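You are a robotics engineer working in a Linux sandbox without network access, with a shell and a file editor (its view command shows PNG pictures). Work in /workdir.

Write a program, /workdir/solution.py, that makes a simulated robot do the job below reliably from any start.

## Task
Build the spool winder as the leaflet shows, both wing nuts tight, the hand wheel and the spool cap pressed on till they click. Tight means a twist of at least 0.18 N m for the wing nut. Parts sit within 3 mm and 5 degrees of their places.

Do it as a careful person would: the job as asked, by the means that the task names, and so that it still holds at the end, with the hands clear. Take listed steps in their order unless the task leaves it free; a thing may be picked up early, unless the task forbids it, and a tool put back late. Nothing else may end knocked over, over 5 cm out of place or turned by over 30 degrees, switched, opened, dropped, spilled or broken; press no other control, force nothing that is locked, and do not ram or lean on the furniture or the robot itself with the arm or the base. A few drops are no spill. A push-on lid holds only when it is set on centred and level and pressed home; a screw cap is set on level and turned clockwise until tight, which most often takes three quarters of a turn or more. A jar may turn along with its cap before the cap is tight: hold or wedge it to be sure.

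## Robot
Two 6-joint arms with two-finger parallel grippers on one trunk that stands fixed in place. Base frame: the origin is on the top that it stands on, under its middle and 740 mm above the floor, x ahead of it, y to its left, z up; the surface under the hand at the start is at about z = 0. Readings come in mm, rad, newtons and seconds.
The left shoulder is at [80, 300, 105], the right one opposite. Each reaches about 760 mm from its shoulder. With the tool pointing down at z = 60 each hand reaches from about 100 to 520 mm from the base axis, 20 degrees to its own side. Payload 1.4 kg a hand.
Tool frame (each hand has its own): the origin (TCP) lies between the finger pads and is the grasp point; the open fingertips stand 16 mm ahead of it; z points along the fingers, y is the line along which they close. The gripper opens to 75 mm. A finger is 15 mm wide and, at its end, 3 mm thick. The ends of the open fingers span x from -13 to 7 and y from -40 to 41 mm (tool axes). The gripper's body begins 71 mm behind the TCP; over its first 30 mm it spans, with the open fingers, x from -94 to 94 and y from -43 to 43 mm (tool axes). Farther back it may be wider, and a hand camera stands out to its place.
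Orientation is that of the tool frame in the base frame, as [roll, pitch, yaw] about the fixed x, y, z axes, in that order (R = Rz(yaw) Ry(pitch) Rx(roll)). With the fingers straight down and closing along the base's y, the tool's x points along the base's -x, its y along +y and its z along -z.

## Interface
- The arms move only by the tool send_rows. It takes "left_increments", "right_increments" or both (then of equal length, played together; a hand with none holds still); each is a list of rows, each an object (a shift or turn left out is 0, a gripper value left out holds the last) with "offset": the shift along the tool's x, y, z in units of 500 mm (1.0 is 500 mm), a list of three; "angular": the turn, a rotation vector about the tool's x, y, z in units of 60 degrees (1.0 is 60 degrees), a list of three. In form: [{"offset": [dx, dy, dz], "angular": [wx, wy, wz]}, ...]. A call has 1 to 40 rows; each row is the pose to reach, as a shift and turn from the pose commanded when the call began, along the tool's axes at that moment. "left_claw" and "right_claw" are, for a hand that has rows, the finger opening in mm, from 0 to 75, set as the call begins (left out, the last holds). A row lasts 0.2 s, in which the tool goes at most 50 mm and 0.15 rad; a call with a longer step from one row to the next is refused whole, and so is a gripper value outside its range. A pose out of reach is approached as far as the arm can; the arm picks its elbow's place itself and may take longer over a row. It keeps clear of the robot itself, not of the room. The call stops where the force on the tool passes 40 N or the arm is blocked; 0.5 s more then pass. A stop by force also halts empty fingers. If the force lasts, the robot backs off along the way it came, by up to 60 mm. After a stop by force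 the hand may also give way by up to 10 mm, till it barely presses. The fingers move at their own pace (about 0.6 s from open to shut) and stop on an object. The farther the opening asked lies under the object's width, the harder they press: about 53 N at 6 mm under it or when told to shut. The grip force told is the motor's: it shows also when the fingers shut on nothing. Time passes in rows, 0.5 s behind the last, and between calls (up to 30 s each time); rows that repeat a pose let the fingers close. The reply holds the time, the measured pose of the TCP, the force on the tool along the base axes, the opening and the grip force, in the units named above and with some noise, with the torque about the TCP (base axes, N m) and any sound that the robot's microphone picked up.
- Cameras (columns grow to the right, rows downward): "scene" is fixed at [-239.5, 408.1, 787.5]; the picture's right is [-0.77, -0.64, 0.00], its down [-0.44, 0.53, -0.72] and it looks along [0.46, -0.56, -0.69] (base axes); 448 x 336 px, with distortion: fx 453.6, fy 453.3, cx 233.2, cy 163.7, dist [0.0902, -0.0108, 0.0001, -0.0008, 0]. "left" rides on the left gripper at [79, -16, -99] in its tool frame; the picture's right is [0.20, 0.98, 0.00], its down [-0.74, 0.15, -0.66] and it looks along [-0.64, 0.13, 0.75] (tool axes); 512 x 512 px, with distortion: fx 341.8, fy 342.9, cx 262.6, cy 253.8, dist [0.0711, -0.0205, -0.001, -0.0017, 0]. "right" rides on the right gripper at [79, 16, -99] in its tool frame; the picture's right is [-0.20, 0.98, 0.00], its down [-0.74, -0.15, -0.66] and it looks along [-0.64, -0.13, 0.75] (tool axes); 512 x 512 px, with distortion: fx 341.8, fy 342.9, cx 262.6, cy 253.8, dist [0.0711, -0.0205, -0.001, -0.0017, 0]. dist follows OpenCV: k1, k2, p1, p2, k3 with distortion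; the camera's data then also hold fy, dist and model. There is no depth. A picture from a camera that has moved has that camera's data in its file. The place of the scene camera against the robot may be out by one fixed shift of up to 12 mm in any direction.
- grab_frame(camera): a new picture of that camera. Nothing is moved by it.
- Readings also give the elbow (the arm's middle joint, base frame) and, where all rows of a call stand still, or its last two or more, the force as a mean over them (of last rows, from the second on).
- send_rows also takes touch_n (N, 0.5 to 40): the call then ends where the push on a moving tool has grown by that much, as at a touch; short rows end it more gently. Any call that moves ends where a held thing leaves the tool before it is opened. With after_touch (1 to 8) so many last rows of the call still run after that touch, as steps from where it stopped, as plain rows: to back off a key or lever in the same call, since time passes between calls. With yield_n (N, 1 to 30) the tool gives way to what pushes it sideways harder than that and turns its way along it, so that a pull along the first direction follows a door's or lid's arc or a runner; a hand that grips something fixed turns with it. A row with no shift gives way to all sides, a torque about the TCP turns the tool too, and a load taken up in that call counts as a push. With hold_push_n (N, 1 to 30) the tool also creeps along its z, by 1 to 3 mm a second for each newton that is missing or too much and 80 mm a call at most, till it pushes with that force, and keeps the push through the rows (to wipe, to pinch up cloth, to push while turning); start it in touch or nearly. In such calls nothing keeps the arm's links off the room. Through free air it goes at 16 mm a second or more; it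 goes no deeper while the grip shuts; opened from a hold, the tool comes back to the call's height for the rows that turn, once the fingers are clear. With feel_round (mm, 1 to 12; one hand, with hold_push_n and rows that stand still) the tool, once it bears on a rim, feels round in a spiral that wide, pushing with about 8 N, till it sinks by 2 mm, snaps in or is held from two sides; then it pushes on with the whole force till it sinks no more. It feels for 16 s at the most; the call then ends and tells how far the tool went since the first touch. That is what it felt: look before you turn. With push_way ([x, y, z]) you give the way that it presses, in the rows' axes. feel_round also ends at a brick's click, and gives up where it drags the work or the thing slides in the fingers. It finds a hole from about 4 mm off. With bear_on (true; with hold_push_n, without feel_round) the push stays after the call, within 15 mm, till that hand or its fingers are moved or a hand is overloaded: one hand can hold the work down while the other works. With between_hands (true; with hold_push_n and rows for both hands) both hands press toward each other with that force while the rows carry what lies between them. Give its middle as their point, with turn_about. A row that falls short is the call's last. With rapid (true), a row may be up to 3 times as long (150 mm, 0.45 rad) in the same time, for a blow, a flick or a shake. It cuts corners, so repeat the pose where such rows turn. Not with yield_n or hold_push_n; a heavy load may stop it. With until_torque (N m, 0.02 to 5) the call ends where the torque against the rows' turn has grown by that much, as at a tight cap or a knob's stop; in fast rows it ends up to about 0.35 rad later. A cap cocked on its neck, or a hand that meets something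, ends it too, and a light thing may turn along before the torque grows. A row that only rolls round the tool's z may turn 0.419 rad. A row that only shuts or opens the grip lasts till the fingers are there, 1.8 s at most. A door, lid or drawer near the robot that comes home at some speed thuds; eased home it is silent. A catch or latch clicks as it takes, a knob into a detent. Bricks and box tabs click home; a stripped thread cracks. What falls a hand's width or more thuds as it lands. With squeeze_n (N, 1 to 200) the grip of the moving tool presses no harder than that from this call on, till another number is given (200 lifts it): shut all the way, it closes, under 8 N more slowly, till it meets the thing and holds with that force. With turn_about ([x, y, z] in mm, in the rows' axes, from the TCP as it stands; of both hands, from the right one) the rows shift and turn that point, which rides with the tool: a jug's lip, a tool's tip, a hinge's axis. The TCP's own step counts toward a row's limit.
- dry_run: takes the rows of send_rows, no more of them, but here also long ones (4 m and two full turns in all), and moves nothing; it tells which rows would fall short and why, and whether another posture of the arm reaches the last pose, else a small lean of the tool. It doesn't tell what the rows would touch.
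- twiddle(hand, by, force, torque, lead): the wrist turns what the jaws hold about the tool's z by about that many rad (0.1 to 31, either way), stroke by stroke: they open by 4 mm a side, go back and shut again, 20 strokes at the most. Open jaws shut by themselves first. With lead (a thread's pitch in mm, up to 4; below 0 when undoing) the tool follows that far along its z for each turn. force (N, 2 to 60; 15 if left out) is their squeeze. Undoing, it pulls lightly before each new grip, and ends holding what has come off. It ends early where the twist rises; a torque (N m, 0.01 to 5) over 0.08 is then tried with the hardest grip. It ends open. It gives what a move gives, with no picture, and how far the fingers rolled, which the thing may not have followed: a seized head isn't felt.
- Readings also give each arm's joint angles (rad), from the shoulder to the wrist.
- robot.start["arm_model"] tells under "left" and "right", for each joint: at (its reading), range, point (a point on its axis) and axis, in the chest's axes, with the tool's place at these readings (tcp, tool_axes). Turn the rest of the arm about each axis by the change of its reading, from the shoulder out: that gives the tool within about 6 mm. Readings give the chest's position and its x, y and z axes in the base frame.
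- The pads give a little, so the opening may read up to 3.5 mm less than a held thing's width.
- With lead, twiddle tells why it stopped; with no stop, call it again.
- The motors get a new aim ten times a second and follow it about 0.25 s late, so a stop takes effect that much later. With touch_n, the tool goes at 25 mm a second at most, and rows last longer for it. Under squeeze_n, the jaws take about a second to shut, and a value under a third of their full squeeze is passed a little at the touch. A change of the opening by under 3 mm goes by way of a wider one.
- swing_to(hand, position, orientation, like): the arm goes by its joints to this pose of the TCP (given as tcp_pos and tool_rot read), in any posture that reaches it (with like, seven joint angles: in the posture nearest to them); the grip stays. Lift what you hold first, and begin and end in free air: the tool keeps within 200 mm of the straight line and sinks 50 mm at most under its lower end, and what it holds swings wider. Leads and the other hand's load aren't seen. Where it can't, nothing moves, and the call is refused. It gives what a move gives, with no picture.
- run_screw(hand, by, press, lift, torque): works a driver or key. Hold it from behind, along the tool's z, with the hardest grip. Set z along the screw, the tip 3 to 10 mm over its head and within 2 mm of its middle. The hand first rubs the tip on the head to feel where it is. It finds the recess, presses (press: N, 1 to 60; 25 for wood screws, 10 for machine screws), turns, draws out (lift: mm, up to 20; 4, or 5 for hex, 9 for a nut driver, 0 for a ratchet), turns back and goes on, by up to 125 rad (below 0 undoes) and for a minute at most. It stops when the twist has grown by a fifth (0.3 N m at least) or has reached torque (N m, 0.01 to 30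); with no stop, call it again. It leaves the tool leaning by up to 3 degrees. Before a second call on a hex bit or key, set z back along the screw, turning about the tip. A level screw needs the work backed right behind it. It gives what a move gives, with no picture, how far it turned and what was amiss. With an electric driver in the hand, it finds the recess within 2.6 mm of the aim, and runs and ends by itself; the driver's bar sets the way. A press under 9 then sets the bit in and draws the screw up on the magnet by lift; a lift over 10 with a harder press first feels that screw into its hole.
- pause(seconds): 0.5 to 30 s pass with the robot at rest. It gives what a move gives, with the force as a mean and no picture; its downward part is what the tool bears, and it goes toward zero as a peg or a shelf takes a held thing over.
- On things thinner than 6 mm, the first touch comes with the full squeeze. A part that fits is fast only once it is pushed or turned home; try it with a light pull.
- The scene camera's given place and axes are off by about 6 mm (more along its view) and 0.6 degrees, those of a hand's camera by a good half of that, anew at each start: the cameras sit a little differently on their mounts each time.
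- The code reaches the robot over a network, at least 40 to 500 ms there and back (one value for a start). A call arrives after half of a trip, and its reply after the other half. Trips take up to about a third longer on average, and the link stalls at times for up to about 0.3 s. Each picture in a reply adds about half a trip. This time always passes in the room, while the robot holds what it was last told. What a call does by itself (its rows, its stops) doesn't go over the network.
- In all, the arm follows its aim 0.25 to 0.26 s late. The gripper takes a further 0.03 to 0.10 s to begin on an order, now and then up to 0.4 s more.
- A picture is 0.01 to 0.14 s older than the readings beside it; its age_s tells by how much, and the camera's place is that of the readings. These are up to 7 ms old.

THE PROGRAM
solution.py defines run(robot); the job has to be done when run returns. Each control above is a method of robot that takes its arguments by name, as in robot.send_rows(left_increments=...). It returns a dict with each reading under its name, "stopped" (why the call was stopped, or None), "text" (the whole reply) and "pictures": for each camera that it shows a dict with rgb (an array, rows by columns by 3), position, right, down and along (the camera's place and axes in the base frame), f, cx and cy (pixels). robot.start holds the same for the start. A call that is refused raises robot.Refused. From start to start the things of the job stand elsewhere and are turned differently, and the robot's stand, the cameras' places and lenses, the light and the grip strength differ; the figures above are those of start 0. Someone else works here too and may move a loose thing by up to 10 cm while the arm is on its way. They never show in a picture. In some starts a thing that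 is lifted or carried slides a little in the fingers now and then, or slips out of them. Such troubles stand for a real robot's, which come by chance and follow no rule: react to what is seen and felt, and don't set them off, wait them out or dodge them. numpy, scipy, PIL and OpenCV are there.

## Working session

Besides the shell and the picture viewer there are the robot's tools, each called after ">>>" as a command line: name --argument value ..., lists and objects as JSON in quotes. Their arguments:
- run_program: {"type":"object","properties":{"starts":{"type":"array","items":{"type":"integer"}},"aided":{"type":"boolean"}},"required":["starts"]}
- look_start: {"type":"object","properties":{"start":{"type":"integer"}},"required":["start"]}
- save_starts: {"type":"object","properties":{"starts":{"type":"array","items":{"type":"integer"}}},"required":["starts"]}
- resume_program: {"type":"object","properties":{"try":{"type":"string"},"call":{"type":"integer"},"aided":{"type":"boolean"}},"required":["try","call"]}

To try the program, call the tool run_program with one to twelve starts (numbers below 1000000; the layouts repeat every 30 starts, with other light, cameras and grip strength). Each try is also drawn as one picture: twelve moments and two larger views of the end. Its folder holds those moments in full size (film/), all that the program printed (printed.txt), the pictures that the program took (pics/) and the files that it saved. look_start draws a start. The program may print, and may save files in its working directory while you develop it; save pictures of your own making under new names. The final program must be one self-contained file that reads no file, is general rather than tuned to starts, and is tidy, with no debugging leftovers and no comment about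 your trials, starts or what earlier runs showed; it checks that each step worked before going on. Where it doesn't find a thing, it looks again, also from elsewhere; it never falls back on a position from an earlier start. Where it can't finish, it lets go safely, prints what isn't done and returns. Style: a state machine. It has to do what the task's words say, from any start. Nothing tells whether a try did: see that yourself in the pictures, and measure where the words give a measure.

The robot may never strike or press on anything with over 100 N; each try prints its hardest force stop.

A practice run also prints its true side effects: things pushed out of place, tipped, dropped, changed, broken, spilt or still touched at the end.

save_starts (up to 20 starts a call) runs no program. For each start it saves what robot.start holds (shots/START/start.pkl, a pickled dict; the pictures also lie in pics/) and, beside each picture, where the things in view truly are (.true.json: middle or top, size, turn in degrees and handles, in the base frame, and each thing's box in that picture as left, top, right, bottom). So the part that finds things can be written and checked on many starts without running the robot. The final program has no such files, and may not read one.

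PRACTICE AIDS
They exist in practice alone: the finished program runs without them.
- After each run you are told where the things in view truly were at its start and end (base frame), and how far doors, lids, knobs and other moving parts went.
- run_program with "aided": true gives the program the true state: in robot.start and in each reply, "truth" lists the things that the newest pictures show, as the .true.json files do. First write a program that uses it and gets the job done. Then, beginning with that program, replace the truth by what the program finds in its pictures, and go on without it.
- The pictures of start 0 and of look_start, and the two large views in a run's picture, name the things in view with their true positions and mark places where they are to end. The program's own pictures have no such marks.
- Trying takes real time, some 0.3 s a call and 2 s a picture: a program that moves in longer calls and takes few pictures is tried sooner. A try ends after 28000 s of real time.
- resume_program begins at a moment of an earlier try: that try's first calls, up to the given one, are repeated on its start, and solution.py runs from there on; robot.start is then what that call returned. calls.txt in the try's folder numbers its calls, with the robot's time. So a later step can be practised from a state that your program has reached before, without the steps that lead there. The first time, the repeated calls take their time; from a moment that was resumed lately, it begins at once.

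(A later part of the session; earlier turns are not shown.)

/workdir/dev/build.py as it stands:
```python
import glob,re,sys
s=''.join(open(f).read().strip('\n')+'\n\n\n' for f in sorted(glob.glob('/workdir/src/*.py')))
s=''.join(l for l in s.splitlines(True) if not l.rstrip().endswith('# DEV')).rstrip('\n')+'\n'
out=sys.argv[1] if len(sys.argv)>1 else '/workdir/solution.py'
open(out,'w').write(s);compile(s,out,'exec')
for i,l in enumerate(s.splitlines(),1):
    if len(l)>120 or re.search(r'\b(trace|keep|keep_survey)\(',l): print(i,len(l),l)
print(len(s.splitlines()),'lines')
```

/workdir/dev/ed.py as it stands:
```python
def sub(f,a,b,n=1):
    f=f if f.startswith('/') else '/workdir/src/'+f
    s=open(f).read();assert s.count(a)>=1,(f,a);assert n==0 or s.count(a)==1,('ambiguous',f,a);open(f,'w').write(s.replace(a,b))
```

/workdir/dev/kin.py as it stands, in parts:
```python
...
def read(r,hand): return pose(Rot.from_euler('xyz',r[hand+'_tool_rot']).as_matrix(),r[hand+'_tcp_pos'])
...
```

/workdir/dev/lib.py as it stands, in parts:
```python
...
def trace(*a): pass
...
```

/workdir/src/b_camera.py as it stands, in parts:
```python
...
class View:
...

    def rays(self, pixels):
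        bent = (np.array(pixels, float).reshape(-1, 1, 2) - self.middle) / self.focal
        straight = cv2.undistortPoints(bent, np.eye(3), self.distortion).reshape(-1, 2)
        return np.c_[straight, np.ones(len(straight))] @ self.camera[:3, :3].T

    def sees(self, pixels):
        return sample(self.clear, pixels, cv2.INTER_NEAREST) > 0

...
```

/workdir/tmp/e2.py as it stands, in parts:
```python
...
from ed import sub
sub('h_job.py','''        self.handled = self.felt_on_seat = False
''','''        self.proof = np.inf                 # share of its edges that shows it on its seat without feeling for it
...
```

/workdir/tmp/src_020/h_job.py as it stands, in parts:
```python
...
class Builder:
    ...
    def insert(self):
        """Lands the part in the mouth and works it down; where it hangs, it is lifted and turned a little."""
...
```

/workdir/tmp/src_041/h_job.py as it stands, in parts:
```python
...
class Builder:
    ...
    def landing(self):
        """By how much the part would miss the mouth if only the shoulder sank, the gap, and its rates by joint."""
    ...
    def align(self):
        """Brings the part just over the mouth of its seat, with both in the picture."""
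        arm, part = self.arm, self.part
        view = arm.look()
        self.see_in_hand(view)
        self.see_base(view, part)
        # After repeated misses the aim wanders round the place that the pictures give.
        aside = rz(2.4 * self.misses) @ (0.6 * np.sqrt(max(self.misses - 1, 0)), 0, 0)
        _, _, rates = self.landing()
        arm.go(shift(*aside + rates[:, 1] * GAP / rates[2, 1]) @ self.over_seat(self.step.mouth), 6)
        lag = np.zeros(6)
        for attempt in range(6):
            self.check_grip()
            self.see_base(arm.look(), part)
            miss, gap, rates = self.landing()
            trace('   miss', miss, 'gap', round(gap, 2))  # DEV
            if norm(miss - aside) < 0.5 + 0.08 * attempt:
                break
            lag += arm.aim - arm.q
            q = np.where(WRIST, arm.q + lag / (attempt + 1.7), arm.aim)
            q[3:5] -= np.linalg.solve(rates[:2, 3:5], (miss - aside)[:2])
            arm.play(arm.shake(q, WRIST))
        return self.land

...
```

```bash
cd /workdir && python3 - <<'EOF'
s=open('src/b_camera.py').read();a=s.index('    def rays(');b=s.index('    def sees(')
open('src/b_camera.py','w').write(s[:a]+s[b:])
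EOF
python3 dev/build.py && cp solution.py tmp/sol_041.py && rm -rf tmp/src_041 && cp -r src tmp/src_041 && cat > dev/lint.py <<'EOF'
import ast,builtins,symtable,re
src=open('/workdir/solution.py').read();ns={};exec(compile(src,'solution.py','exec'),ns);T=ast.parse(src)
def walk(t):
    for s in t.get_symbols():
        if s.is_global() and s.get_name() not in ns and not hasattr(builtins,s.get_name()) and t.get_name()!='top': print('undefined',t.get_name(),s.get_name())
        if t.get_type()=='function' and s.is_local() and not s.is_referenced() and s.get_name() not in('_','self') and not any(s.get_name() in c.get_identifiers() for c in t.get_children()): print('unused local',t.get_name(),s.get_name())
    for c in t.get_children(): walk(c)
walk(symtable.symtable(src,'s','exec'))
loads={n.attr for n in ast.walk(T) if isinstance(n,ast.Attribute) and isinstance(n.ctx,ast.Load)}
stores={n.attr for n in ast.walk(T) if isinstance(n,ast.Attribute) and isinstance(n.ctx,ast.Store)}
print('unused methods',[f.name for c in ast.walk(T) if isinstance(c,ast.ClassDef) for f in c.body if isinstance(f,ast.FunctionDef) and f.name not in loads and f.name[0]!='_'],'unread attrs',stores-loads)
for c in T.body:
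    if isinstance(c,ast.ClassDef):
        own={n.attr for n in ast.walk(c) if isinstance(n,ast.Attribute) and getattr(n.value,'id','')=='self' and isinstance(n.ctx,ast.Load)}
        bad=[a for a in own if a not in stores and not hasattr(ns[c.name],a) and a not in getattr(ns[c.name],'__dataclass_fields__',{})]
        if bad: print('missing',c.name,bad)
names={n.id for n in ast.walk(T) if isinstance(n,ast.Name) and isinstance(n.ctx,ast.Load)}
print('unused globals',[k for k in ns if k not in names and k[0]!='_'])
EOF
python3 dev/lint.py
```

```text
2320 lines
unused local genexpr .0
unused local genexpr .0
unused local calibrate size
unused local calibrate features
unused local models_for unknowns
unused local outline inner
unused local genexpr .0
unused local genexpr .0
unused local genexpr .0
unused local genexpr .0
unused local genexpr .0
unused local genexpr .0
unused local genexpr .0
unused local genexpr .0
unused local genexpr .0
unused local core spine
unused local distance local
unused local genexpr .0
unused local genexpr .0
unused local best_views rim
unused local pinpoint spread
unused local pinpoint weight
unused local take_stock views
unused local take_stock likely
unused local genexpr .0
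unused local genexpr .0
unused local best_lookouts ground
unused local shade rings
unused local genexpr .0
unused local genexpr .0
unused local hand_points opening
unused local genexpr .0
unused local genexpr .0
unused local shake which
unused local genexpr .0
unused local __init__ foot
unused local genexpr .0
unused local genexpr points
unused local others bodies
unused local genexpr .0
unused local genexpr .0
unused local genexpr .0
unused local free_spots lean
unused local free_spots grid
unused local free_spots free
unused local free_spots x
unused local free_spots y
unused local route points
unused local genexpr .0
unused local genexpr .0
unused local genexpr .0
unused local genexpr .0
unused local genexpr .0
unused local genexpr .0
unused local lowered_to frame
unused local awkwardness grasp
unused local genexpr .0
unused local genexpr .0
unused local genexpr .0
unused local genexpr .0
unused local genexpr .0
unused local taking above
unused local genexpr .0
unused local genexpr .0
unused local genexpr .0
unused local winding seat
unused local winding turn
unused local genexpr .0
unused local genexpr .0
unused local stroke lift
unused local screw_to force
unused local ease_off force
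unused local genexpr .0
unused local genexpr .0
unused local genexpr .0
unused local align gap
unused local genexpr .0
unused local genexpr .0
unused methods [] unread attrs set()
unused globals ['run']
```

```bash
cd /workdir && python3 - <<'EOF'
import sys;sys.path.insert(0,'dev')
from ed import sub
sub('h_job.py','''            miss, gap, rates = self.landing()
            trace('   miss', miss, 'gap', round(gap, 2))  # DEV''','''            miss, _, rates = self.landing()
            trace('   miss', miss, 'gap', round(_, 2))  # DEV''')
EOF
sed -i '/unused local/d' dev/lint.py; python3 dev/build.py && python3 dev/lint.py && cp solution.py tmp/sol_041.py && rm -rf tmp/src_041 && cp -r src tmp/src_041
```

```text
2320 lines
unused methods [] unread attrs set()
unused globals ['run']
```

>>> run_program --starts '[20010,21001,22022,23013,24006,25028,26019,27013,28012,29005,30026,31018]'

```text
start 20010: the program ran to its end; ended at 1684 s after 812 calls; force stops 0; side effects: none; picture: runs/041_start20010/film.png
truly, at the start (base frame, mm): winder base middle [348.0, -108.0, 23.0], turned -88.0 degrees; steel axle middle [255.0, -291.0, 21.0], turned -90.0 degrees; steel axle middle [255.0, -323.0, 21.0], turned -90.0 degrees; steel axle middle [255.0, -355.0, 21.0], turned -90.0 degrees; steel axle middle [255.0, -387.0, 21.0], turned -90.0 degrees; crank gear middle [166.0, 103.0, 18.0], turned 139.0 degrees; small idler gear middle [329.0, 218.0, 8.0], turned -168.0 degrees; large idler gear middle [158.0, -46.0, 8.0], turned -79.0 degrees; spindle gear middle [266.0, 78.0, 33.0], turned 154.0 degrees; winder pillar middle [224.0, -83.0, 8.0], turned 45.0 degrees; winder pillar middle [422.0, 224.0, 8.0], turned -81.0 degrees;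 winder bridge middle [458.0, -188.0, 4.0], turned -80.0 degrees; empty sample spool middle [170.0, -282.0, 13.0], turned 92.0 degrees; guide post middle [227.0, -144.0, 32.0], turned 21.0 degrees; guide roller middle [395.0, -380.0, 7.0], turned 172.0 degrees; wing nut middle [422.0, 63.0, 8.0], turned -149.0 degrees
truly, at the end (base frame, mm): winder base middle [346.0, -111.0, 23.0], turned -88.0 degrees; crank gear middle [363.0, -54.0, 32.0], turned 90.0 degrees; small idler gear middle [363.0, -94.0, 22.0], turned 133.0 degrees; large idler gear middle [364.0, -128.0, 22.0], turned -88.0 degrees; spindle gear middle [366.0, -163.0, 47.0], turned 130.0 degrees; winder bridge middle [364.0, -110.0, 34.0], turned -88.0 degrees; empty sample spool middle [366.0, -163.0, 59.0], turned 93.0 degrees; guide post middle [308.0, -112.0, 36.0], turned 7.0 degrees; guide roller middle [308.0, -112.0, 58.0], turned -141.0 degrees; wing nut middle [361.0, -10.0, 46.0], turned -124.0 degrees; wing nut middle [367.0, -210.0, 46.0], turned 34.0 degrees; hand wheel middle [363.0, -54.0, 61.0], turned 0.0 degrees; spool cap middle [366.0, -163.0, 79.0], turned -62.0 degrees; hex spacer middle [140.0, -585.0, 5.0], turned -39.0 degrees; terminal block middle [255.0, 363.0, 17.0], turned -90.0 degrees; axle holder middle [252.0, -356.0, 7.0], turned -90.0 degrees
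work_down: the axle does not go down
approach: the wing nut is not where it was
The wing nut holds against 0.35 N m.
The wing nut holds against 0.36 N m.
The hand wheel has clicked.
The spool cap has clicked.
The winder is built.

start 21001: the program ran to its end; ended at 1495 s after 784 calls; force stops 0; side effects: none; picture: runs/041_start21001/film.png
truly, at the start (base frame, mm): winder base middle [302.0, -26.0, 23.0], turned -90.0 degrees; crank gear middle [310.0, 288.0, 18.0], turned 152.0 degrees; small idler gear middle [431.0, 132.0, 8.0], turned 40.0 degrees; large idler gear middle [284.0, 152.0, 8.0], turned -83.0 degrees; spindle gear middle [78.0, 148.0, 33.0], turned -100.0 degrees; winder pillar middle [198.0, 11.0, 8.0], turned 8.0 degrees; winder pillar middle [208.0, 96.0, 8.0], turned -120.0 degrees; winder bridge middle [449.0, -28.0, 4.0], turned -81.0 degrees; spool collar middle [408.0, -226.0, 4.0], turned -8.0 degrees; empty sample spool middle [354.0, -314.0, 13.0], turned -73.0 degrees; guide post middle [341.0, -186.0, 32.0], turned 97.0 degrees; guide roller middle [150.0, -222.0, 7.0], turned 125.0 degrees; wing nut middle [410.0, 305.0, 8.0], turned 49.0 degrees; wing nut middle [152.0, 62.0, 8.0], turned 6.0 degrees; hand wheel middle [463.0, -294.0, 21.0], turned 85.0 degrees; spool cap middle [181.0, -286.0, 7.0], turned -156.0 degrees
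truly, at the end (base frame, mm): winder base middle [303.0, -27.0, 23.0], turned -91.0 degrees; steel axle middle [322.0, -12.0, 21.0], turned -80.0 degrees; crank gear middle [323.0, 28.0, 32.0], turned 107.0 degrees; small idler gear middle [322.0, -12.0, 22.0], turned -8.0 degrees; large idler gear middle [321.0, -46.0, 22.0], turned -104.0 degrees; spindle gear middle [320.0, -80.0, 47.0], turned -113.0 degrees; winder pillar middle [324.0, 72.0, 22.0], turned 5.0 degrees; winder bridge middle [321.0, -28.0, 34.0], turned -91.0 degrees; spool collar middle [320.0, -80.0, 42.0], turned 50.0 degrees; empty sample spool middle [320.0, -80.0, 59.0], turned -30.0 degrees; guide post middle [265.0, -26.0, 36.0], turned 141.0 degrees; guide roller middle [265.0, -27.0, 58.0], turned -177.0 degrees; wing nut middle [324.0, 72.0, 46.0], turned -15.0 degrees; wing nut middle [319.0, -128.0, 46.0], turned -122.0 degrees; hand wheel middle [323.0, 28.0, 61.0], turned 107.0 degrees; spool cap middle [320.0, -80.0, 79.0], turned -82.0 degrees
approach: the large idler is not where it was
The wing nut holds against 0.35 N m.
The wing nut holds against 0.36 N m.
The hand wheel has clicked.
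The spool cap has clicked.
The winder is built.

start 22022: the program ran to its end; ended at 1286 s after 755 calls; force stops 0; side effects: none; picture: runs/041_start22022/film.png
truly, at the start (base frame, mm): winder base middle [354.0, -228.0, 23.0], turned -85.0 degrees; steel axle middle [255.0, -391.0, 21.0], turned -90.0 degrees; steel axle middle [255.0, -423.0, 21.0], turned -90.0 degrees; steel axle middle [255.0, -455.0, 21.0], turned -90.0 degrees; steel axle middle [255.0, -487.0, 21.0], turned -90.0 degrees; crank gear middle [311.0, -16.0, 18.0], turned -168.0 degrees; small idler gear middle [248.0, -124.0, 8.0], turned 114.0 degrees; large idler gear middle [161.0, -235.0, 8.0], turned -78.0 degrees; spindle gear middle [193.0, -10.0, 33.0], turned 37.0 degrees; winder pillar middle [388.0, 17.0, 8.0], turned 76.0 degrees; winder pillar middle [411.0, 87.0, 8.0], turned 29.0 degrees; winder bridge middle [459.0, -249.0, 4.0], turned -86.0 degrees; spool collar middle [478.0, -542.0, 4.0], turned -64.0 degrees; empty sample spool middle [422.0, -420.0, 13.0], turned -98.0 degrees; guide post middle [196.0, -451.0, 32.0], turned -21.0 degrees; guide roller middle [421.0, -503.0, 7.0], turned -109.0 degrees
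truly, at the end (base frame, mm): winder base middle [352.0, -229.0, 23.0], turned -86.0 degrees; crank gear middle [366.0, -171.0, 32.0], turned 166.0 degrees; small idler gear middle [369.0, -211.0, 22.0], turned 156.0 degrees; large idler gear middle [371.0, -245.0, 22.0], turned -15.0 degrees; winder bridge middle [370.0, -227.0, 34.0], turned -86.0 degrees; empty sample spool middle [373.0, -279.0, 59.0], turned -79.0 degrees; guide post middle [314.0, -231.0, 36.0], turned 43.0 degrees; guide roller middle [314.0, -231.0, 58.0], turned -59.0 degrees; wing nut middle [363.0, -127.0, 46.0], turned -141.0 degrees; wing nut middle [377.0, -327.0, 46.0], turned 15.0 degrees; hand wheel middle [366.0, -171.0, 61.0], turned 166.0 degrees; spool cap middle [373.0, -279.0, 79.0], turned -39.0 degrees; axle holder middle [255.0, -455.0, 7.0], turned -90.0 degrees; hex spacer middle [140.0, -685.0, 5.0], turned -39.0 degrees; parts holder middle [255.0, 235.0, 7.0], turned -90.0 degrees; flat fuse middle [255.0, 195.0, 16.0], turned -90.0 degrees
The wing nut holds against 0.35 N m.
The wing nut holds against 0.34 N m.
The hand wheel has clicked.
The spool cap has clicked.
The winder is built.

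start 23013: the program ran to its end; ended at 2202 s after 1242 calls; force stops 0; side effects: none; picture: runs/041_start23013/film.png
truly, at the start (base frame, mm): winder base middle [315.0, -222.0, 23.0], turned -88.0 degrees; steel axle middle [242.0, -412.0, 21.0], turned -86.0 degrees; steel axle middle [245.0, -444.0, 21.0], turned -86.0 degrees; steel axle middle [247.0, -476.0, 21.0], turned -86.0 degrees; steel axle middle [250.0, -508.0, 21.0], turned -86.0 degrees; crank gear middle [325.0, 21.0, 18.0], turned 29.0 degrees; small idler gear middle [211.0, -228.0, 8.0], turned 95.0 degrees; large idler gear middle [415.0, -22.0, 8.0], turned 78.0 degrees; spindle gear middle [101.0, 106.0, 33.0], turned 55.0 degrees; winder pillar middle [163.0, -193.0, 8.0], turned 112.0 degrees; winder pillar middle [144.0, -46.0, 8.0], turned -170.0 degrees; winder bridge middle [431.0, -210.0, 4.0], turned -89.0 degrees; spool collar middle [503.0, -520.0, 4.0], turned -141.0 degrees; empty sample spool middle [206.0, -320.0, 13.0], turned -95.0 degrees; guide roller middle [318.0, -431.0, 7.0], turned -177.0 degrees; wing nut middle [83.0, -7.0, 8.0], turned 15.0 degrees
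truly, at the end (base frame, mm): winder base middle [314.0, -222.0, 23.0], turned -88.0 degrees; crank gear middle [329.0, -166.0, 32.0], turned 12.0 degrees; small idler gear middle [331.0, -206.0, 22.0], turned 178.0 degrees; large idler gear middle [332.0, -240.0, 22.0], turned 94.0 degrees; spindle gear middle [334.0, -273.0, 47.0], turned -50.0 degrees; winder bridge middle [331.0, -222.0, 34.0], turned -88.0 degrees; spool collar middle [503.0, -520.0, 4.0], turned -141.0 degrees; empty sample spool middle [206.0, -320.0, 13.0], turned -95.0 degrees; guide post middle [82.0, -437.0, 32.0], turned 9.0 degrees; guide roller middle [318.0, -431.0, 7.0], turned -177.0 degrees; wing nut middle [335.0, -321.0, 46.0], turned 16.0 degrees; wing nut middle [328.0, -122.0, 46.0], turned 120.0 degrees; hand wheel middle [152.0, -418.0, 21.0], turned -41.0 degrees; spool cap middle [376.0, -425.0, 7.0], turned 120.0 degrees; axle holder middle [247.0, -476.0, 7.0], turned -85.0 degrees; hex spacer middle [140.0, -685.0, 5.0], turned -39.0 degrees
approach: the wing nut is not where it was
The wing nut holds against 0.36 N m.
The wing nut holds against 0.37 N m.
search: the collar is nowhere to be seen
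search: the collar is nowhere to be seen
search: the collar is nowhere to be seen
search: the collar is nowhere to be seen
Not done: collar, hand wheel, spool, spool cap, guide post, guide roller

start 24006: the program ran to its end; ended at 1602 s after 775 calls; force stops 0; side effects: none; picture: runs/041_start24006/film.png
truly, at the start (base frame, mm): winder base middle [341.0, -338.0, 23.0], turned -84.0 degrees; crank gear middle [338.0, -87.0, 18.0], turned 67.0 degrees; small idler gear middle [238.0, -191.0, 8.0], turned 14.0 degrees; large idler gear middle [190.0, -38.0, 8.0], turned 93.0 degrees; spindle gear middle [417.0, -118.0, 33.0], turned -17.0 degrees; winder pillar middle [333.0, 35.0, 8.0], turned 4.0 degrees; winder bridge middle [474.0, -380.0, 4.0], turned -87.0 degrees; spool collar middle [475.0, -610.0, 4.0], turned 31.0 degrees; empty sample spool middle [91.0, -466.0, 13.0], turned 62.0 degrees; guide post middle [373.0, -672.0, 32.0], turned 91.0 degrees; guide roller middle [211.0, -355.0, 7.0], turned 47.0 degrees; wing nut middle [467.0, -185.0, 8.0], turned -90.0 degrees; wing nut middle [358.0, -9.0, 8.0], turned -57.0 degrees; hand wheel middle [390.0, -600.0, 21.0], turned -137.0 degrees; spool cap middle [122.0, -361.0, 7.0], turned 79.0 degrees; control board middle [363.0, 350.0, 31.0], turned -90.0 degrees
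truly, at the end (base frame, mm): winder base middle [338.0, -339.0, 23.0], turned -86.0 degrees; crank gear middle [351.0, -282.0, 32.0], turned 29.0 degrees; large idler gear middle [356.0, -355.0, 22.0], turned -31.0 degrees; winder bridge middle [355.0, -337.0, 34.0], turned -86.0 degrees; empty sample spool middle [359.0, -389.0, 59.0], turned 156.0 degrees; guide roller middle [300.0, -341.0, 58.0], turned 96.0 degrees; hand wheel middle [351.0, -282.0, 61.0], turned -151.0 degrees; spool cap middle [359.0, -389.0, 79.0], turned 69.0 degrees; axis driver middle [260.0, 500.0, 11.0], turned -82.0 degrees; axle holder middle [271.0, -583.0, 7.0], turned -92.0 degrees; extruder driver middle [325.0, 500.0, 11.0], turned -70.0 degrees; axis driver middle [320.0, 555.0, 11.0], turned -90.0 degrees; board fan middle [410.0, 510.0, 5.0], turned -80.0 degrees; control board middle [363.0, 350.0, 31.0], turned -90.0 degrees; tall spacer middle [405.0, 575.0, 16.0], turned -90.0 degrees; terminal block middle [255.0, 199.0, 17.0], turned -90.0 degrees
The wing nut holds against 0.38 N m.
The wing nut holds against 0.40 N m.
The hand wheel has clicked.
The spool cap has clicked.
The winder is built.

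start 25028: the program ran to its end; ended at 1623 s after 854 calls; force stops 0; side effects: none; picture: runs/041_start25028/film.png
truly, at the start (base frame, mm): winder base middle [339.0, -31.0, 23.0], turned -89.0 degrees; steel axle middle [392.0, -196.0, 21.0], turned -117.0 degrees; steel axle middle [378.0, -225.0, 21.0], turned -117.0 degrees; steel axle middle [363.0, -254.0, 21.0], turned -117.0 degrees; steel axle middle [349.0, -282.0, 21.0], turned -117.0 degrees; crank gear middle [110.0, 39.0, 18.0], turned -65.0 degrees; small idler gear middle [137.0, -87.0, 8.0], turned -32.0 degrees; large idler gear middle [400.0, 206.0, 8.0], turned 16.0 degrees; spindle gear middle [237.0, -7.0, 33.0], turned -163.0 degrees; winder pillar middle [134.0, 146.0, 8.0], turned 71.0 degrees; winder pillar middle [318.0, 283.0, 8.0], turned 131.0 degrees; winder bridge middle [457.0, -29.0, 4.0], turned -100.0 degrees; spool collar middle [267.0, -324.0, 4.0], turned -132.0 degrees; empty sample spool middle [476.0, -365.0, 13.0], turned 169.0 degrees; guide post middle [260.0, -240.0, 32.0], turned -136.0 degrees; guide roller middle [191.0, -109.0, 7.0], turned -48.0 degrees
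truly, at the end (base frame, mm): winder base middle [338.0, -30.0, 23.0], turned -89.0 degrees; steel axle middle [356.0, -13.0, 21.0], turned -89.0 degrees; crank gear middle [355.0, 26.0, 32.0], turned -28.0 degrees; small idler gear middle [356.0, -14.0, 22.0], turned -34.0 degrees; large idler gear middle [356.0, -47.0, 22.0], turned -28.0 degrees; spindle gear middle [357.0, -82.0, 47.0], turned 168.0 degrees; winder pillar middle [355.0, 70.0, 22.0], turned 71.0 degrees; winder bridge middle [356.0, -29.0, 34.0], turned -89.0 degrees; spool collar middle [357.0, -82.0, 42.0], turned -57.0 degrees; empty sample spool middle [356.0, -82.0, 59.0], turned -146.0 degrees; guide post middle [300.0, -30.0, 36.0], turned -105.0 degrees; guide roller middle [300.0, -30.0, 58.0], turned -62.0 degrees; wing nut middle [357.0, -129.0, 46.0], turned 51.0 degrees; wing nut middle [355.0, 71.0, 46.0], turned 157.0 degrees; hand wheel middle [355.0, 26.0, 61.0], turned 63.0 degrees; spool cap middle [357.0, -82.0, 79.0], turned 83.0 degrees
The wing nut holds against 0.36 N m.
approach: the wing nut is not where it was
The wing nut holds against 0.41 N m.
work_down: the hand wheel does not go down
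The hand wheel has clicked.
The spool cap has clicked.
The winder is built.

start 26019: the program ran to its end; ended at 1979 s after 936 calls; force stops 0; side effects: none; picture: runs/041_start26019/film.png
truly, at the start (base frame, mm): winder base middle [330.0, -138.0, 23.0], turned -92.0 degrees; steel axle middle [192.0, -369.0, 21.0], turned -52.0 degrees; crank gear middle [236.0, 126.0, 18.0], turned -85.0 degrees; small idler gear middle [236.0, -126.0, 8.0], turned -101.0 degrees; large idler gear middle [327.0, 130.0, 8.0], turned 81.0 degrees; spindle gear middle [343.0, 201.0, 33.0], turned -58.0 degrees; winder pillar middle [140.0, -65.0, 8.0], turned 127.0 degrees; winder pillar middle [345.0, 254.0, 8.0], turned 118.0 degrees; winder bridge middle [425.0, -52.0, 4.0], turned 86.0 degrees; spool collar middle [515.0, -455.0, 4.0], turned -44.0 degrees; empty sample spool middle [169.0, -209.0, 13.0], turned -88.0 degrees; guide post middle [512.0, -363.0, 32.0], turned 28.0 degrees; guide roller middle [386.0, -435.0, 7.0], turned 73.0 degrees; wing nut middle [414.0, 95.0, 8.0], turned -175.0 degrees; wing nut middle [417.0, 171.0, 8.0], turned -123.0 degrees; hand wheel middle [354.0, -334.0, 21.0], turned -67.0 degrees
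truly, at the end (base frame, mm): winder base middle [337.0, -144.0, 23.0], turned -87.0 degrees; crank gear middle [352.0, -87.0, 32.0], turned -120.0 degrees; large idler gear middle [356.0, -161.0, 22.0], turned 83.0 degrees; winder bridge middle [355.0, -143.0, 34.0], turned -87.0 degrees; empty sample spool middle [357.0, -195.0, 59.0], turned -70.0 degrees; guide post middle [299.0, -145.0, 36.0], turned 90.0 degrees; guide roller middle [299.0, -145.0, 58.0], turned 135.0 degrees; wing nut middle [350.0, -43.0, 46.0], turned 124.0 degrees; wing nut middle [359.0, -243.0, 46.0], turned -157.0 degrees; hand wheel middle [352.0, -87.0, 61.0], turned -30.0 degrees; spool cap middle [357.0, -195.0, 79.0], turned 100.0 degrees; hex spacer middle [140.0, -585.0, 5.0], turned -39.0 degrees; axle holder middle [192.0, -370.0, 7.0], turned -52.0 degrees; hex spacer middle [135.0, -695.0, 5.0], turned -56.0 degrees; hot end middle [206.0, -708.0, 11.0], turned -20.0 degrees; control board middle [363.0, 550.0, 31.0], turned -90.0 degrees
work_down: the axle does not go down
work_down: the axle does not go down
work_down: the axle does not go down
work_down: the axle does not go down
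pick: the fingers missed the axle
The wing nut holds against 0.38 N m.
The wing nut holds against 0.36 N m.
The hand wheel has clicked.
The spool cap has clicked.
The winder is built.

start 27013: the program ran to its end; ended at 1542 s after 772 calls; force stops 0; side effects: none; picture: runs/041_start27013/film.png
truly, at the start (base frame, mm): winder base middle [237.0, -24.0, 23.0], turned -166.0 degrees; steel axle middle [242.0, -179.0, 21.0], turned -87.0 degrees; steel axle middle [243.0, -211.0, 21.0], turned -87.0 degrees; steel axle middle [245.0, -243.0, 21.0], turned -87.0 degrees; steel axle middle [247.0, -275.0, 21.0], turned -87.0 degrees; crank gear middle [362.0, 118.0, 18.0], turned -72.0 degrees; small idler gear middle [427.0, 211.0, 8.0], turned -30.0 degrees; large idler gear middle [293.0, 206.0, 8.0], turned 103.0 degrees; spindle gear middle [126.0, 182.0, 33.0], turned 89.0 degrees; winder pillar middle [392.0, 326.0, 8.0], turned -116.0 degrees; winder pillar middle [453.0, 16.0, 8.0], turned 2.0 degrees; winder bridge middle [408.0, -59.0, 4.0], turned 91.0 degrees; spool collar middle [114.0, -164.0, 4.0], turned -135.0 degrees; empty sample spool middle [436.0, -340.0, 13.0], turned 152.0 degrees; guide post middle [475.0, -101.0, 32.0], turned 145.0 degrees; guide roller middle [298.0, -306.0, 7.0], turned 109.0 degrees
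truly, at the end (base frame, mm): winder base middle [236.0, -19.0, 23.0], turned -168.0 degrees; steel axle middle [222.0, -40.0, 21.0], turned -30.0 degrees; crank gear middle [294.0, -26.0, 32.0], turned -108.0 degrees; small idler gear middle [255.0, -33.0, 22.0], turned -15.0 degrees; large idler gear middle [222.0, -40.0, 22.0], turned 109.0 degrees; spindle gear middle [188.0, -47.0, 47.0], turned 40.0 degrees; winder pillar middle [142.0, -57.0, 22.0], turned 29.0 degrees; winder bridge middle [239.0, -36.0, 34.0], turned -169.0 degrees; spool collar middle [188.0, -48.0, 42.0], turned -153.0 degrees; empty sample spool middle [188.0, -47.0, 59.0], turned -137.0 degrees; guide post middle [228.0, 18.0, 36.0], turned -180.0 degrees; guide roller middle [228.0, 18.0, 58.0], turned -180.0 degrees; wing nut middle [337.0, -17.0, 46.0], turned -39.0 degrees; wing nut middle [141.0, -57.0, 46.0], turned 84.0 degrees; hand wheel middle [294.0, -26.0, 61.0], turned -108.0 degrees; spool cap middle [188.0, -47.0, 79.0], turned 92.0 degrees
The wing nut holds against 0.39 N m.
The wing nut holds against 0.38 N m.
The hand wheel has clicked.
The spool cap has clicked.
The winder is built.

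start 28012: the program ran to its end; ended at 1652 s after 758 calls; force stops 0; side effects: none; picture: runs/041_start28012/film.png
truly, at the start (base frame, mm): winder base middle [339.0, -290.0, 23.0], turned -89.0 degrees; steel axle middle [249.0, -515.0, 21.0], turned -97.0 degrees; steel axle middle [245.0, -546.0, 21.0], turned -97.0 degrees; steel axle middle [242.0, -578.0, 21.0], turned -97.0 degrees; steel axle middle [238.0, -610.0, 21.0], turned -97.0 degrees; crank gear middle [333.0, -117.0, 18.0], turned 61.0 degrees; small idler gear middle [228.0, -230.0, 8.0], turned 107.0 degrees; large idler gear middle [162.0, -331.0, 8.0], turned -79.0 degrees; spindle gear middle [324.0, 54.0, 33.0], turned 84.0 degrees; winder pillar middle [449.0, -152.0, 8.0], turned 7.0 degrees; winder pillar middle [318.0, -482.0, 8.0], turned -80.0 degrees; winder bridge middle [149.0, -515.0, 4.0], turned 70.0 degrees; spool collar middle [432.0, -473.0, 4.0], turned 37.0 degrees; empty sample spool middle [571.0, -611.0, 13.0], turned 156.0 degrees; guide post middle [479.0, -603.0, 32.0], turned 100.0 degrees; guide roller middle [421.0, -648.0, 7.0], turned 49.0 degrees
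truly, at the end (base frame, mm): winder base middle [337.0, -289.0, 23.0], turned -90.0 degrees; crank gear middle [355.0, -233.0, 32.0], turned 49.0 degrees; large idler gear middle [355.0, -307.0, 22.0], turned -91.0 degrees; winder bridge middle [354.0, -289.0, 34.0], turned -90.0 degrees; empty sample spool middle [354.0, -341.0, 59.0], turned 141.0 degrees; guide post middle [299.0, -289.0, 36.0], turned 130.0 degrees; guide roller middle [299.0, -289.0, 58.0], turned 94.0 degrees; wing nut middle [355.0, -389.0, 46.0], turned 176.0 degrees; wing nut middle [355.0, -189.0, 46.0], turned 37.0 degrees; hand wheel middle [355.0, -233.0, 61.0], turned -39.0 degrees; spool cap middle [355.0, -341.0, 79.0], turned 138.0 degrees; axle holder middle [241.0, -577.0, 7.0], turned -96.0 degrees; control board middle [363.0, 350.0, 31.0], turned -90.0 degrees; hex spacer middle [140.0, -785.0, 5.0], turned -39.0 degrees; terminal block middle [255.0, 163.0, 17.0], turned -90.0 degrees; parts holder middle [255.0, 135.0, 7.0], turned -90.0 degrees
The wing nut holds against 0.35 N m.
The wing nut holds against 0.36 N m.
The hand wheel has clicked.
The spool cap has clicked.
The winder is built.

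start 29005: the program ran to its end; ended at 1544 s after 793 calls; force stops 0; side effects: none; picture: runs/041_start29005/film.png
truly, at the start (base frame, mm): winder base middle [271.0, -187.0, 23.0], turned -93.0 degrees; steel axle middle [203.0, -340.0, 21.0], turned -91.0 degrees; steel axle middle [202.0, -372.0, 21.0], turned -91.0 degrees; steel axle middle [202.0, -404.0, 21.0], turned -91.0 degrees; steel axle middle [201.0, -436.0, 21.0], turned -91.0 degrees; crank gear middle [116.0, -152.0, 18.0], turned -16.0 degrees; small idler gear middle [213.0, -32.0, 8.0], turned -179.0 degrees; large idler gear middle [290.0, 27.0, 8.0], turned 12.0 degrees; spindle gear middle [224.0, 42.0, 33.0], turned -64.0 degrees; winder pillar middle [157.0, -59.0, 8.0], turned -107.0 degrees; winder pillar middle [387.0, 35.0, 8.0], turned -12.0 degrees; winder bridge middle [383.0, -205.0, 4.0], turned -92.0 degrees; spool collar middle [395.0, -362.0, 4.0], turned -146.0 degrees; empty sample spool middle [280.0, -471.0, 13.0], turned -102.0 degrees; guide post middle [406.0, -472.0, 32.0], turned -107.0 degrees; guide roller middle [133.0, -229.0, 7.0], turned -33.0 degrees
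truly, at the end (base frame, mm): winder base middle [267.0, -188.0, 23.0], turned -93.0 degrees; crank gear middle [287.0, -134.0, 32.0], turned -28.0 degrees; large idler gear middle [283.0, -207.0, 22.0], turned 9.0 degrees; winder bridge middle [284.0, -190.0, 34.0], turned -93.0 degrees; empty sample spool middle [281.0, -241.0, 59.0], turned -45.0 degrees; guide post middle [228.0, -186.0, 36.0], turned -52.0 degrees; guide roller middle [228.0, -186.0, 58.0], turned -97.0 degrees; wing nut middle [290.0, -89.0, 46.0], turned -116.0 degrees; wing nut middle [279.0, -289.0, 46.0], turned 22.0 degrees; hand wheel middle [287.0, -134.0, 61.0], turned -116.0 degrees; spool cap middle [281.0, -241.0, 79.0], turned 50.0 degrees; axle holder middle [200.0, -405.0, 7.0], turned -91.0 degrees; fan bracket middle [345.0, 335.0, 7.0], turned -2.0 degrees; hot end middle [156.0, -758.0, 11.0], turned -20.0 degrees; hot end mount middle [265.0, -720.0, 13.0], turned -97.0 degrees; fluted nut middle [285.0, 250.0, 6.0], turned -90.0 degrees
The wing nut holds against 0.35 N m.
The wing nut holds against 0.41 N m.
The hand wheel has clicked.
The spool cap has clicked.
The winder is built.

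start 30026: the program ran to its end; ended at 2340 s after 1332 calls; force stops 0; side effects: none; picture: runs/041_start30026/film.png
truly, at the start (base frame, mm): winder base middle [211.0, -334.0, 23.0], turned -91.0 degrees; large idler gear middle [348.0, -433.0, 8.0], turned -10.0 degrees; spindle gear middle [333.0, -295.0, 33.0], turned 32.0 degrees; winder bridge middle [458.0, -351.0, 4.0], turned -97.0 degrees; spool collar middle [530.0, -642.0, 4.0], turned -48.0 degrees; empty sample spool middle [356.0, -601.0, 13.0], turned 11.0 degrees; guide post middle [395.0, -349.0, 32.0], turned 35.0 degrees; guide roller middle [191.0, -480.0, 7.0], turned 175.0 degrees; wing nut middle [166.0, -29.0, 8.0], turned -38.0 degrees; wing nut middle [399.0, -200.0, 8.0], turned 100.0 degrees; hand wheel middle [97.0, -467.0, 21.0], turned 36.0 degrees; spool cap middle [429.0, -528.0, 7.0], turned -46.0 degrees; control board middle [363.0, 350.0, 31.0], turned -90.0 degrees; fan bracket middle [395.0, 185.0, 7.0], turned -2.0 degrees; spool winder leaflet middle [606.0, -320.0, 133.0], turned -90.0 degrees; control board leaflet middle [606.0, 350.0, 133.0], turned -90.0 degrees
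truly, at the end (base frame, mm): winder base middle [208.0, -334.0, 23.0], turned -91.0 degrees; crank gear middle [228.0, -279.0, 32.0], turned -40.0 degrees; large idler gear middle [226.0, -353.0, 22.0], turned -42.0 degrees; winder pillar middle [224.0, -435.0, 22.0], turned 157.0 degrees; winder bridge middle [226.0, -335.0, 34.0], turned -91.0 degrees; spool collar middle [530.0, -642.0, 4.0], turned -48.0 degrees; empty sample spool middle [356.0, -601.0, 13.0], turned 11.0 degrees; guide roller middle [191.0, -480.0, 7.0], turned 175.0 degrees; wing nut middle [224.0, -435.0, 46.0], turned -26.0 degrees; hand wheel middle [97.0, -467.0, 21.0], turned 36.0 degrees; spool cap middle [429.0, -528.0, 7.0], turned -46.0 degrees; axle holder middle [252.0, -572.0, 7.0], turned -91.0 degrees; board fan middle [410.0, 510.0, 5.0], turned -80.0 degrees; control board middle [363.0, 350.0, 31.0], turned -90.0 degrees; hex spacer middle [140.0, -785.0, 5.0], turned -39.0 degrees; round spacer middle [115.0, -840.0, 5.0], turned -73.0 degrees
approach: the large idler is not where it was
work_down: the bridge does not go down
The wing nut holds against 0.37 N m.
The wing nut holds against 0.38 N m.
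search: the collar is nowhere to be seen
search: the collar is nowhere to be seen
search: the collar is nowhere to be seen
search: the collar is nowhere to be seen
Not done: collar, hand wheel, spool, spool cap, guide post, guide roller

start 31018: the program ran to its end; ended at 1502 s after 814 calls; force stops 0; side effects: none; picture: runs/041_start31018/film.png
truly, at the start (base frame, mm): winder base middle [328.0, -32.0, 23.0], turned -93.0 degrees; steel axle middle [250.0, -209.0, 21.0], turned -91.0 degrees; steel axle middle [249.0, -241.0, 21.0], turned -91.0 degrees; steel axle middle [249.0, -273.0, 21.0], turned -91.0 degrees; steel axle middle [248.0, -305.0, 21.0], turned -91.0 degrees; crank gear middle [170.0, -73.0, 18.0], turned 64.0 degrees; small idler gear middle [282.0, 156.0, 8.0], turned -6.0 degrees; large idler gear middle [417.0, 208.0, 8.0], turned 60.0 degrees; spindle gear middle [171.0, 99.0, 33.0], turned -49.0 degrees; winder pillar middle [105.0, 26.0, 8.0], turned -114.0 degrees; winder bridge middle [446.0, -3.0, 4.0], turned -97.0 degrees; spool collar middle [596.0, -340.0, 4.0], turned 25.0 degrees; empty sample spool middle [137.0, -196.0, 13.0], turned 24.0 degrees; guide post middle [457.0, -287.0, 32.0], turned -117.0 degrees; guide roller middle [318.0, -245.0, 7.0], turned -94.0 degrees; wing nut middle [234.0, 72.0, 8.0], turned -118.0 degrees
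truly, at the end (base frame, mm): winder base middle [327.0, -32.0, 23.0], turned -95.0 degrees; steel axle middle [346.0, -18.0, 21.0], turned -85.0 degrees; crank gear middle [349.0, 22.0, 32.0], turned 83.0 degrees; small idler gear middle [346.0, -18.0, 22.0], turned -53.0 degrees; large idler gear middle [343.0, -52.0, 22.0], turned 27.0 degrees; spindle gear middle [340.0, -86.0, 47.0], turned -74.0 degrees; winder pillar middle [353.0, 66.0, 22.0], turned -104.0 degrees; winder bridge middle [344.0, -34.0, 34.0], turned -95.0 degrees; spool collar middle [340.0, -86.0, 42.0], turned 95.0 degrees; empty sample spool middle [340.0, -86.0, 59.0], turned 49.0 degrees; guide post middle [289.0, -29.0, 36.0], turned -61.0 degrees; guide roller middle [289.0, -29.0, 58.0], turned -54.0 degrees; wing nut middle [353.0, 66.0, 46.0], turned -27.0 degrees; wing nut middle [337.0, -134.0, 46.0], turned 47.0 degrees; hand wheel middle [349.0, 22.0, 61.0], turned 172.0 degrees; spool cap middle [340.0, -86.0, 79.0], turned 110.0 degrees
The wing nut holds against 0.35 N m.
The wing nut holds against 0.38 N m.
The hand wheel has clicked.
The spool cap has clicked.
The winder is built.
```

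```bash
cd /workdir; ls; ls dev tmp | head -100; ls runs | tail -20; cat runs/041_start23013/printed.txt | head -60
```

```text
dev
pics
runs
shots
solution.py
src
start0
tmp
dev:
__pycache__
build.py
dropaxle.py
dropper.py
dropper2.py
ed.py
harness.py
kin.py
last.py
lib.py
lint.py
mo.py
picl.py
plot.py
pv.py
rebuild.py
sum.sh
vis0.py
wrapper.py
x1.py

tmp:
037_start9023.pkl
AL.pkl
B0.pkl
B1.pkl
B10.pkl
B11.pkl
B12.pkl
B13.pkl
B14.pkl
B16.pkl
B18.pkl
B19.pkl
B2.pkl
B20.pkl
B21.pkl
B22.pkl
B23.pkl
B26.pkl
B28.pkl
B3.pkl
B4.pkl
B5.pkl
B6.pkl
B7.pkl
B8.pkl
B9.pkl
C0.pkl
C1.pkl
C10.pkl
C11.pkl
C2.pkl
C3.pkl
C4.pkl
C5.pkl
C6.pkl
C7.pkl
C8.pkl
C9.pkl
C_007.pkl
D0.pkl
D1.pkl
D10.pkl
D11.pkl
D2.pkl
D3.pkl
D4.pkl
D5.pkl
D6.pkl
D7.pkl
D8.pkl
D9.pkl
F0.pkl
F10.pkl
F11.pkl
F2.pkl
F3.pkl
F5.pkl
F7.pkl
F8.pkl
F9.pkl
M0.pkl
M1.pkl
M10.pkl
M11.pkl
M2.pkl
M3.pkl
M4.pkl
M5.pkl
M6.pkl
M7.pkl
M8.pkl
M9.pkl
MM.pkl
R0.pkl
R1.pkl
R10.pkl
R11.pkl
040_start158
040_start160
040_start162
040_start164
040_start165
040_start169
040_start172
040_start176
041_start20010
041_start21001
041_start22022
041_start23013
041_start24006
041_start25028
041_start26019
041_start27013
041_start28012
041_start29005
041_start30026
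041_start31018
approach: the wing nut is not where it was
The wing nut holds against 0.36 N m.
The wing nut holds against 0.37 N m.
search: the collar is nowhere to be seen
search: the collar is nowhere to be seen
search: the collar is nowhere to be seen
search: the collar is nowhere to be seen
Not done: collar, hand wheel, spool, spool cap, guide post, guide roller
```

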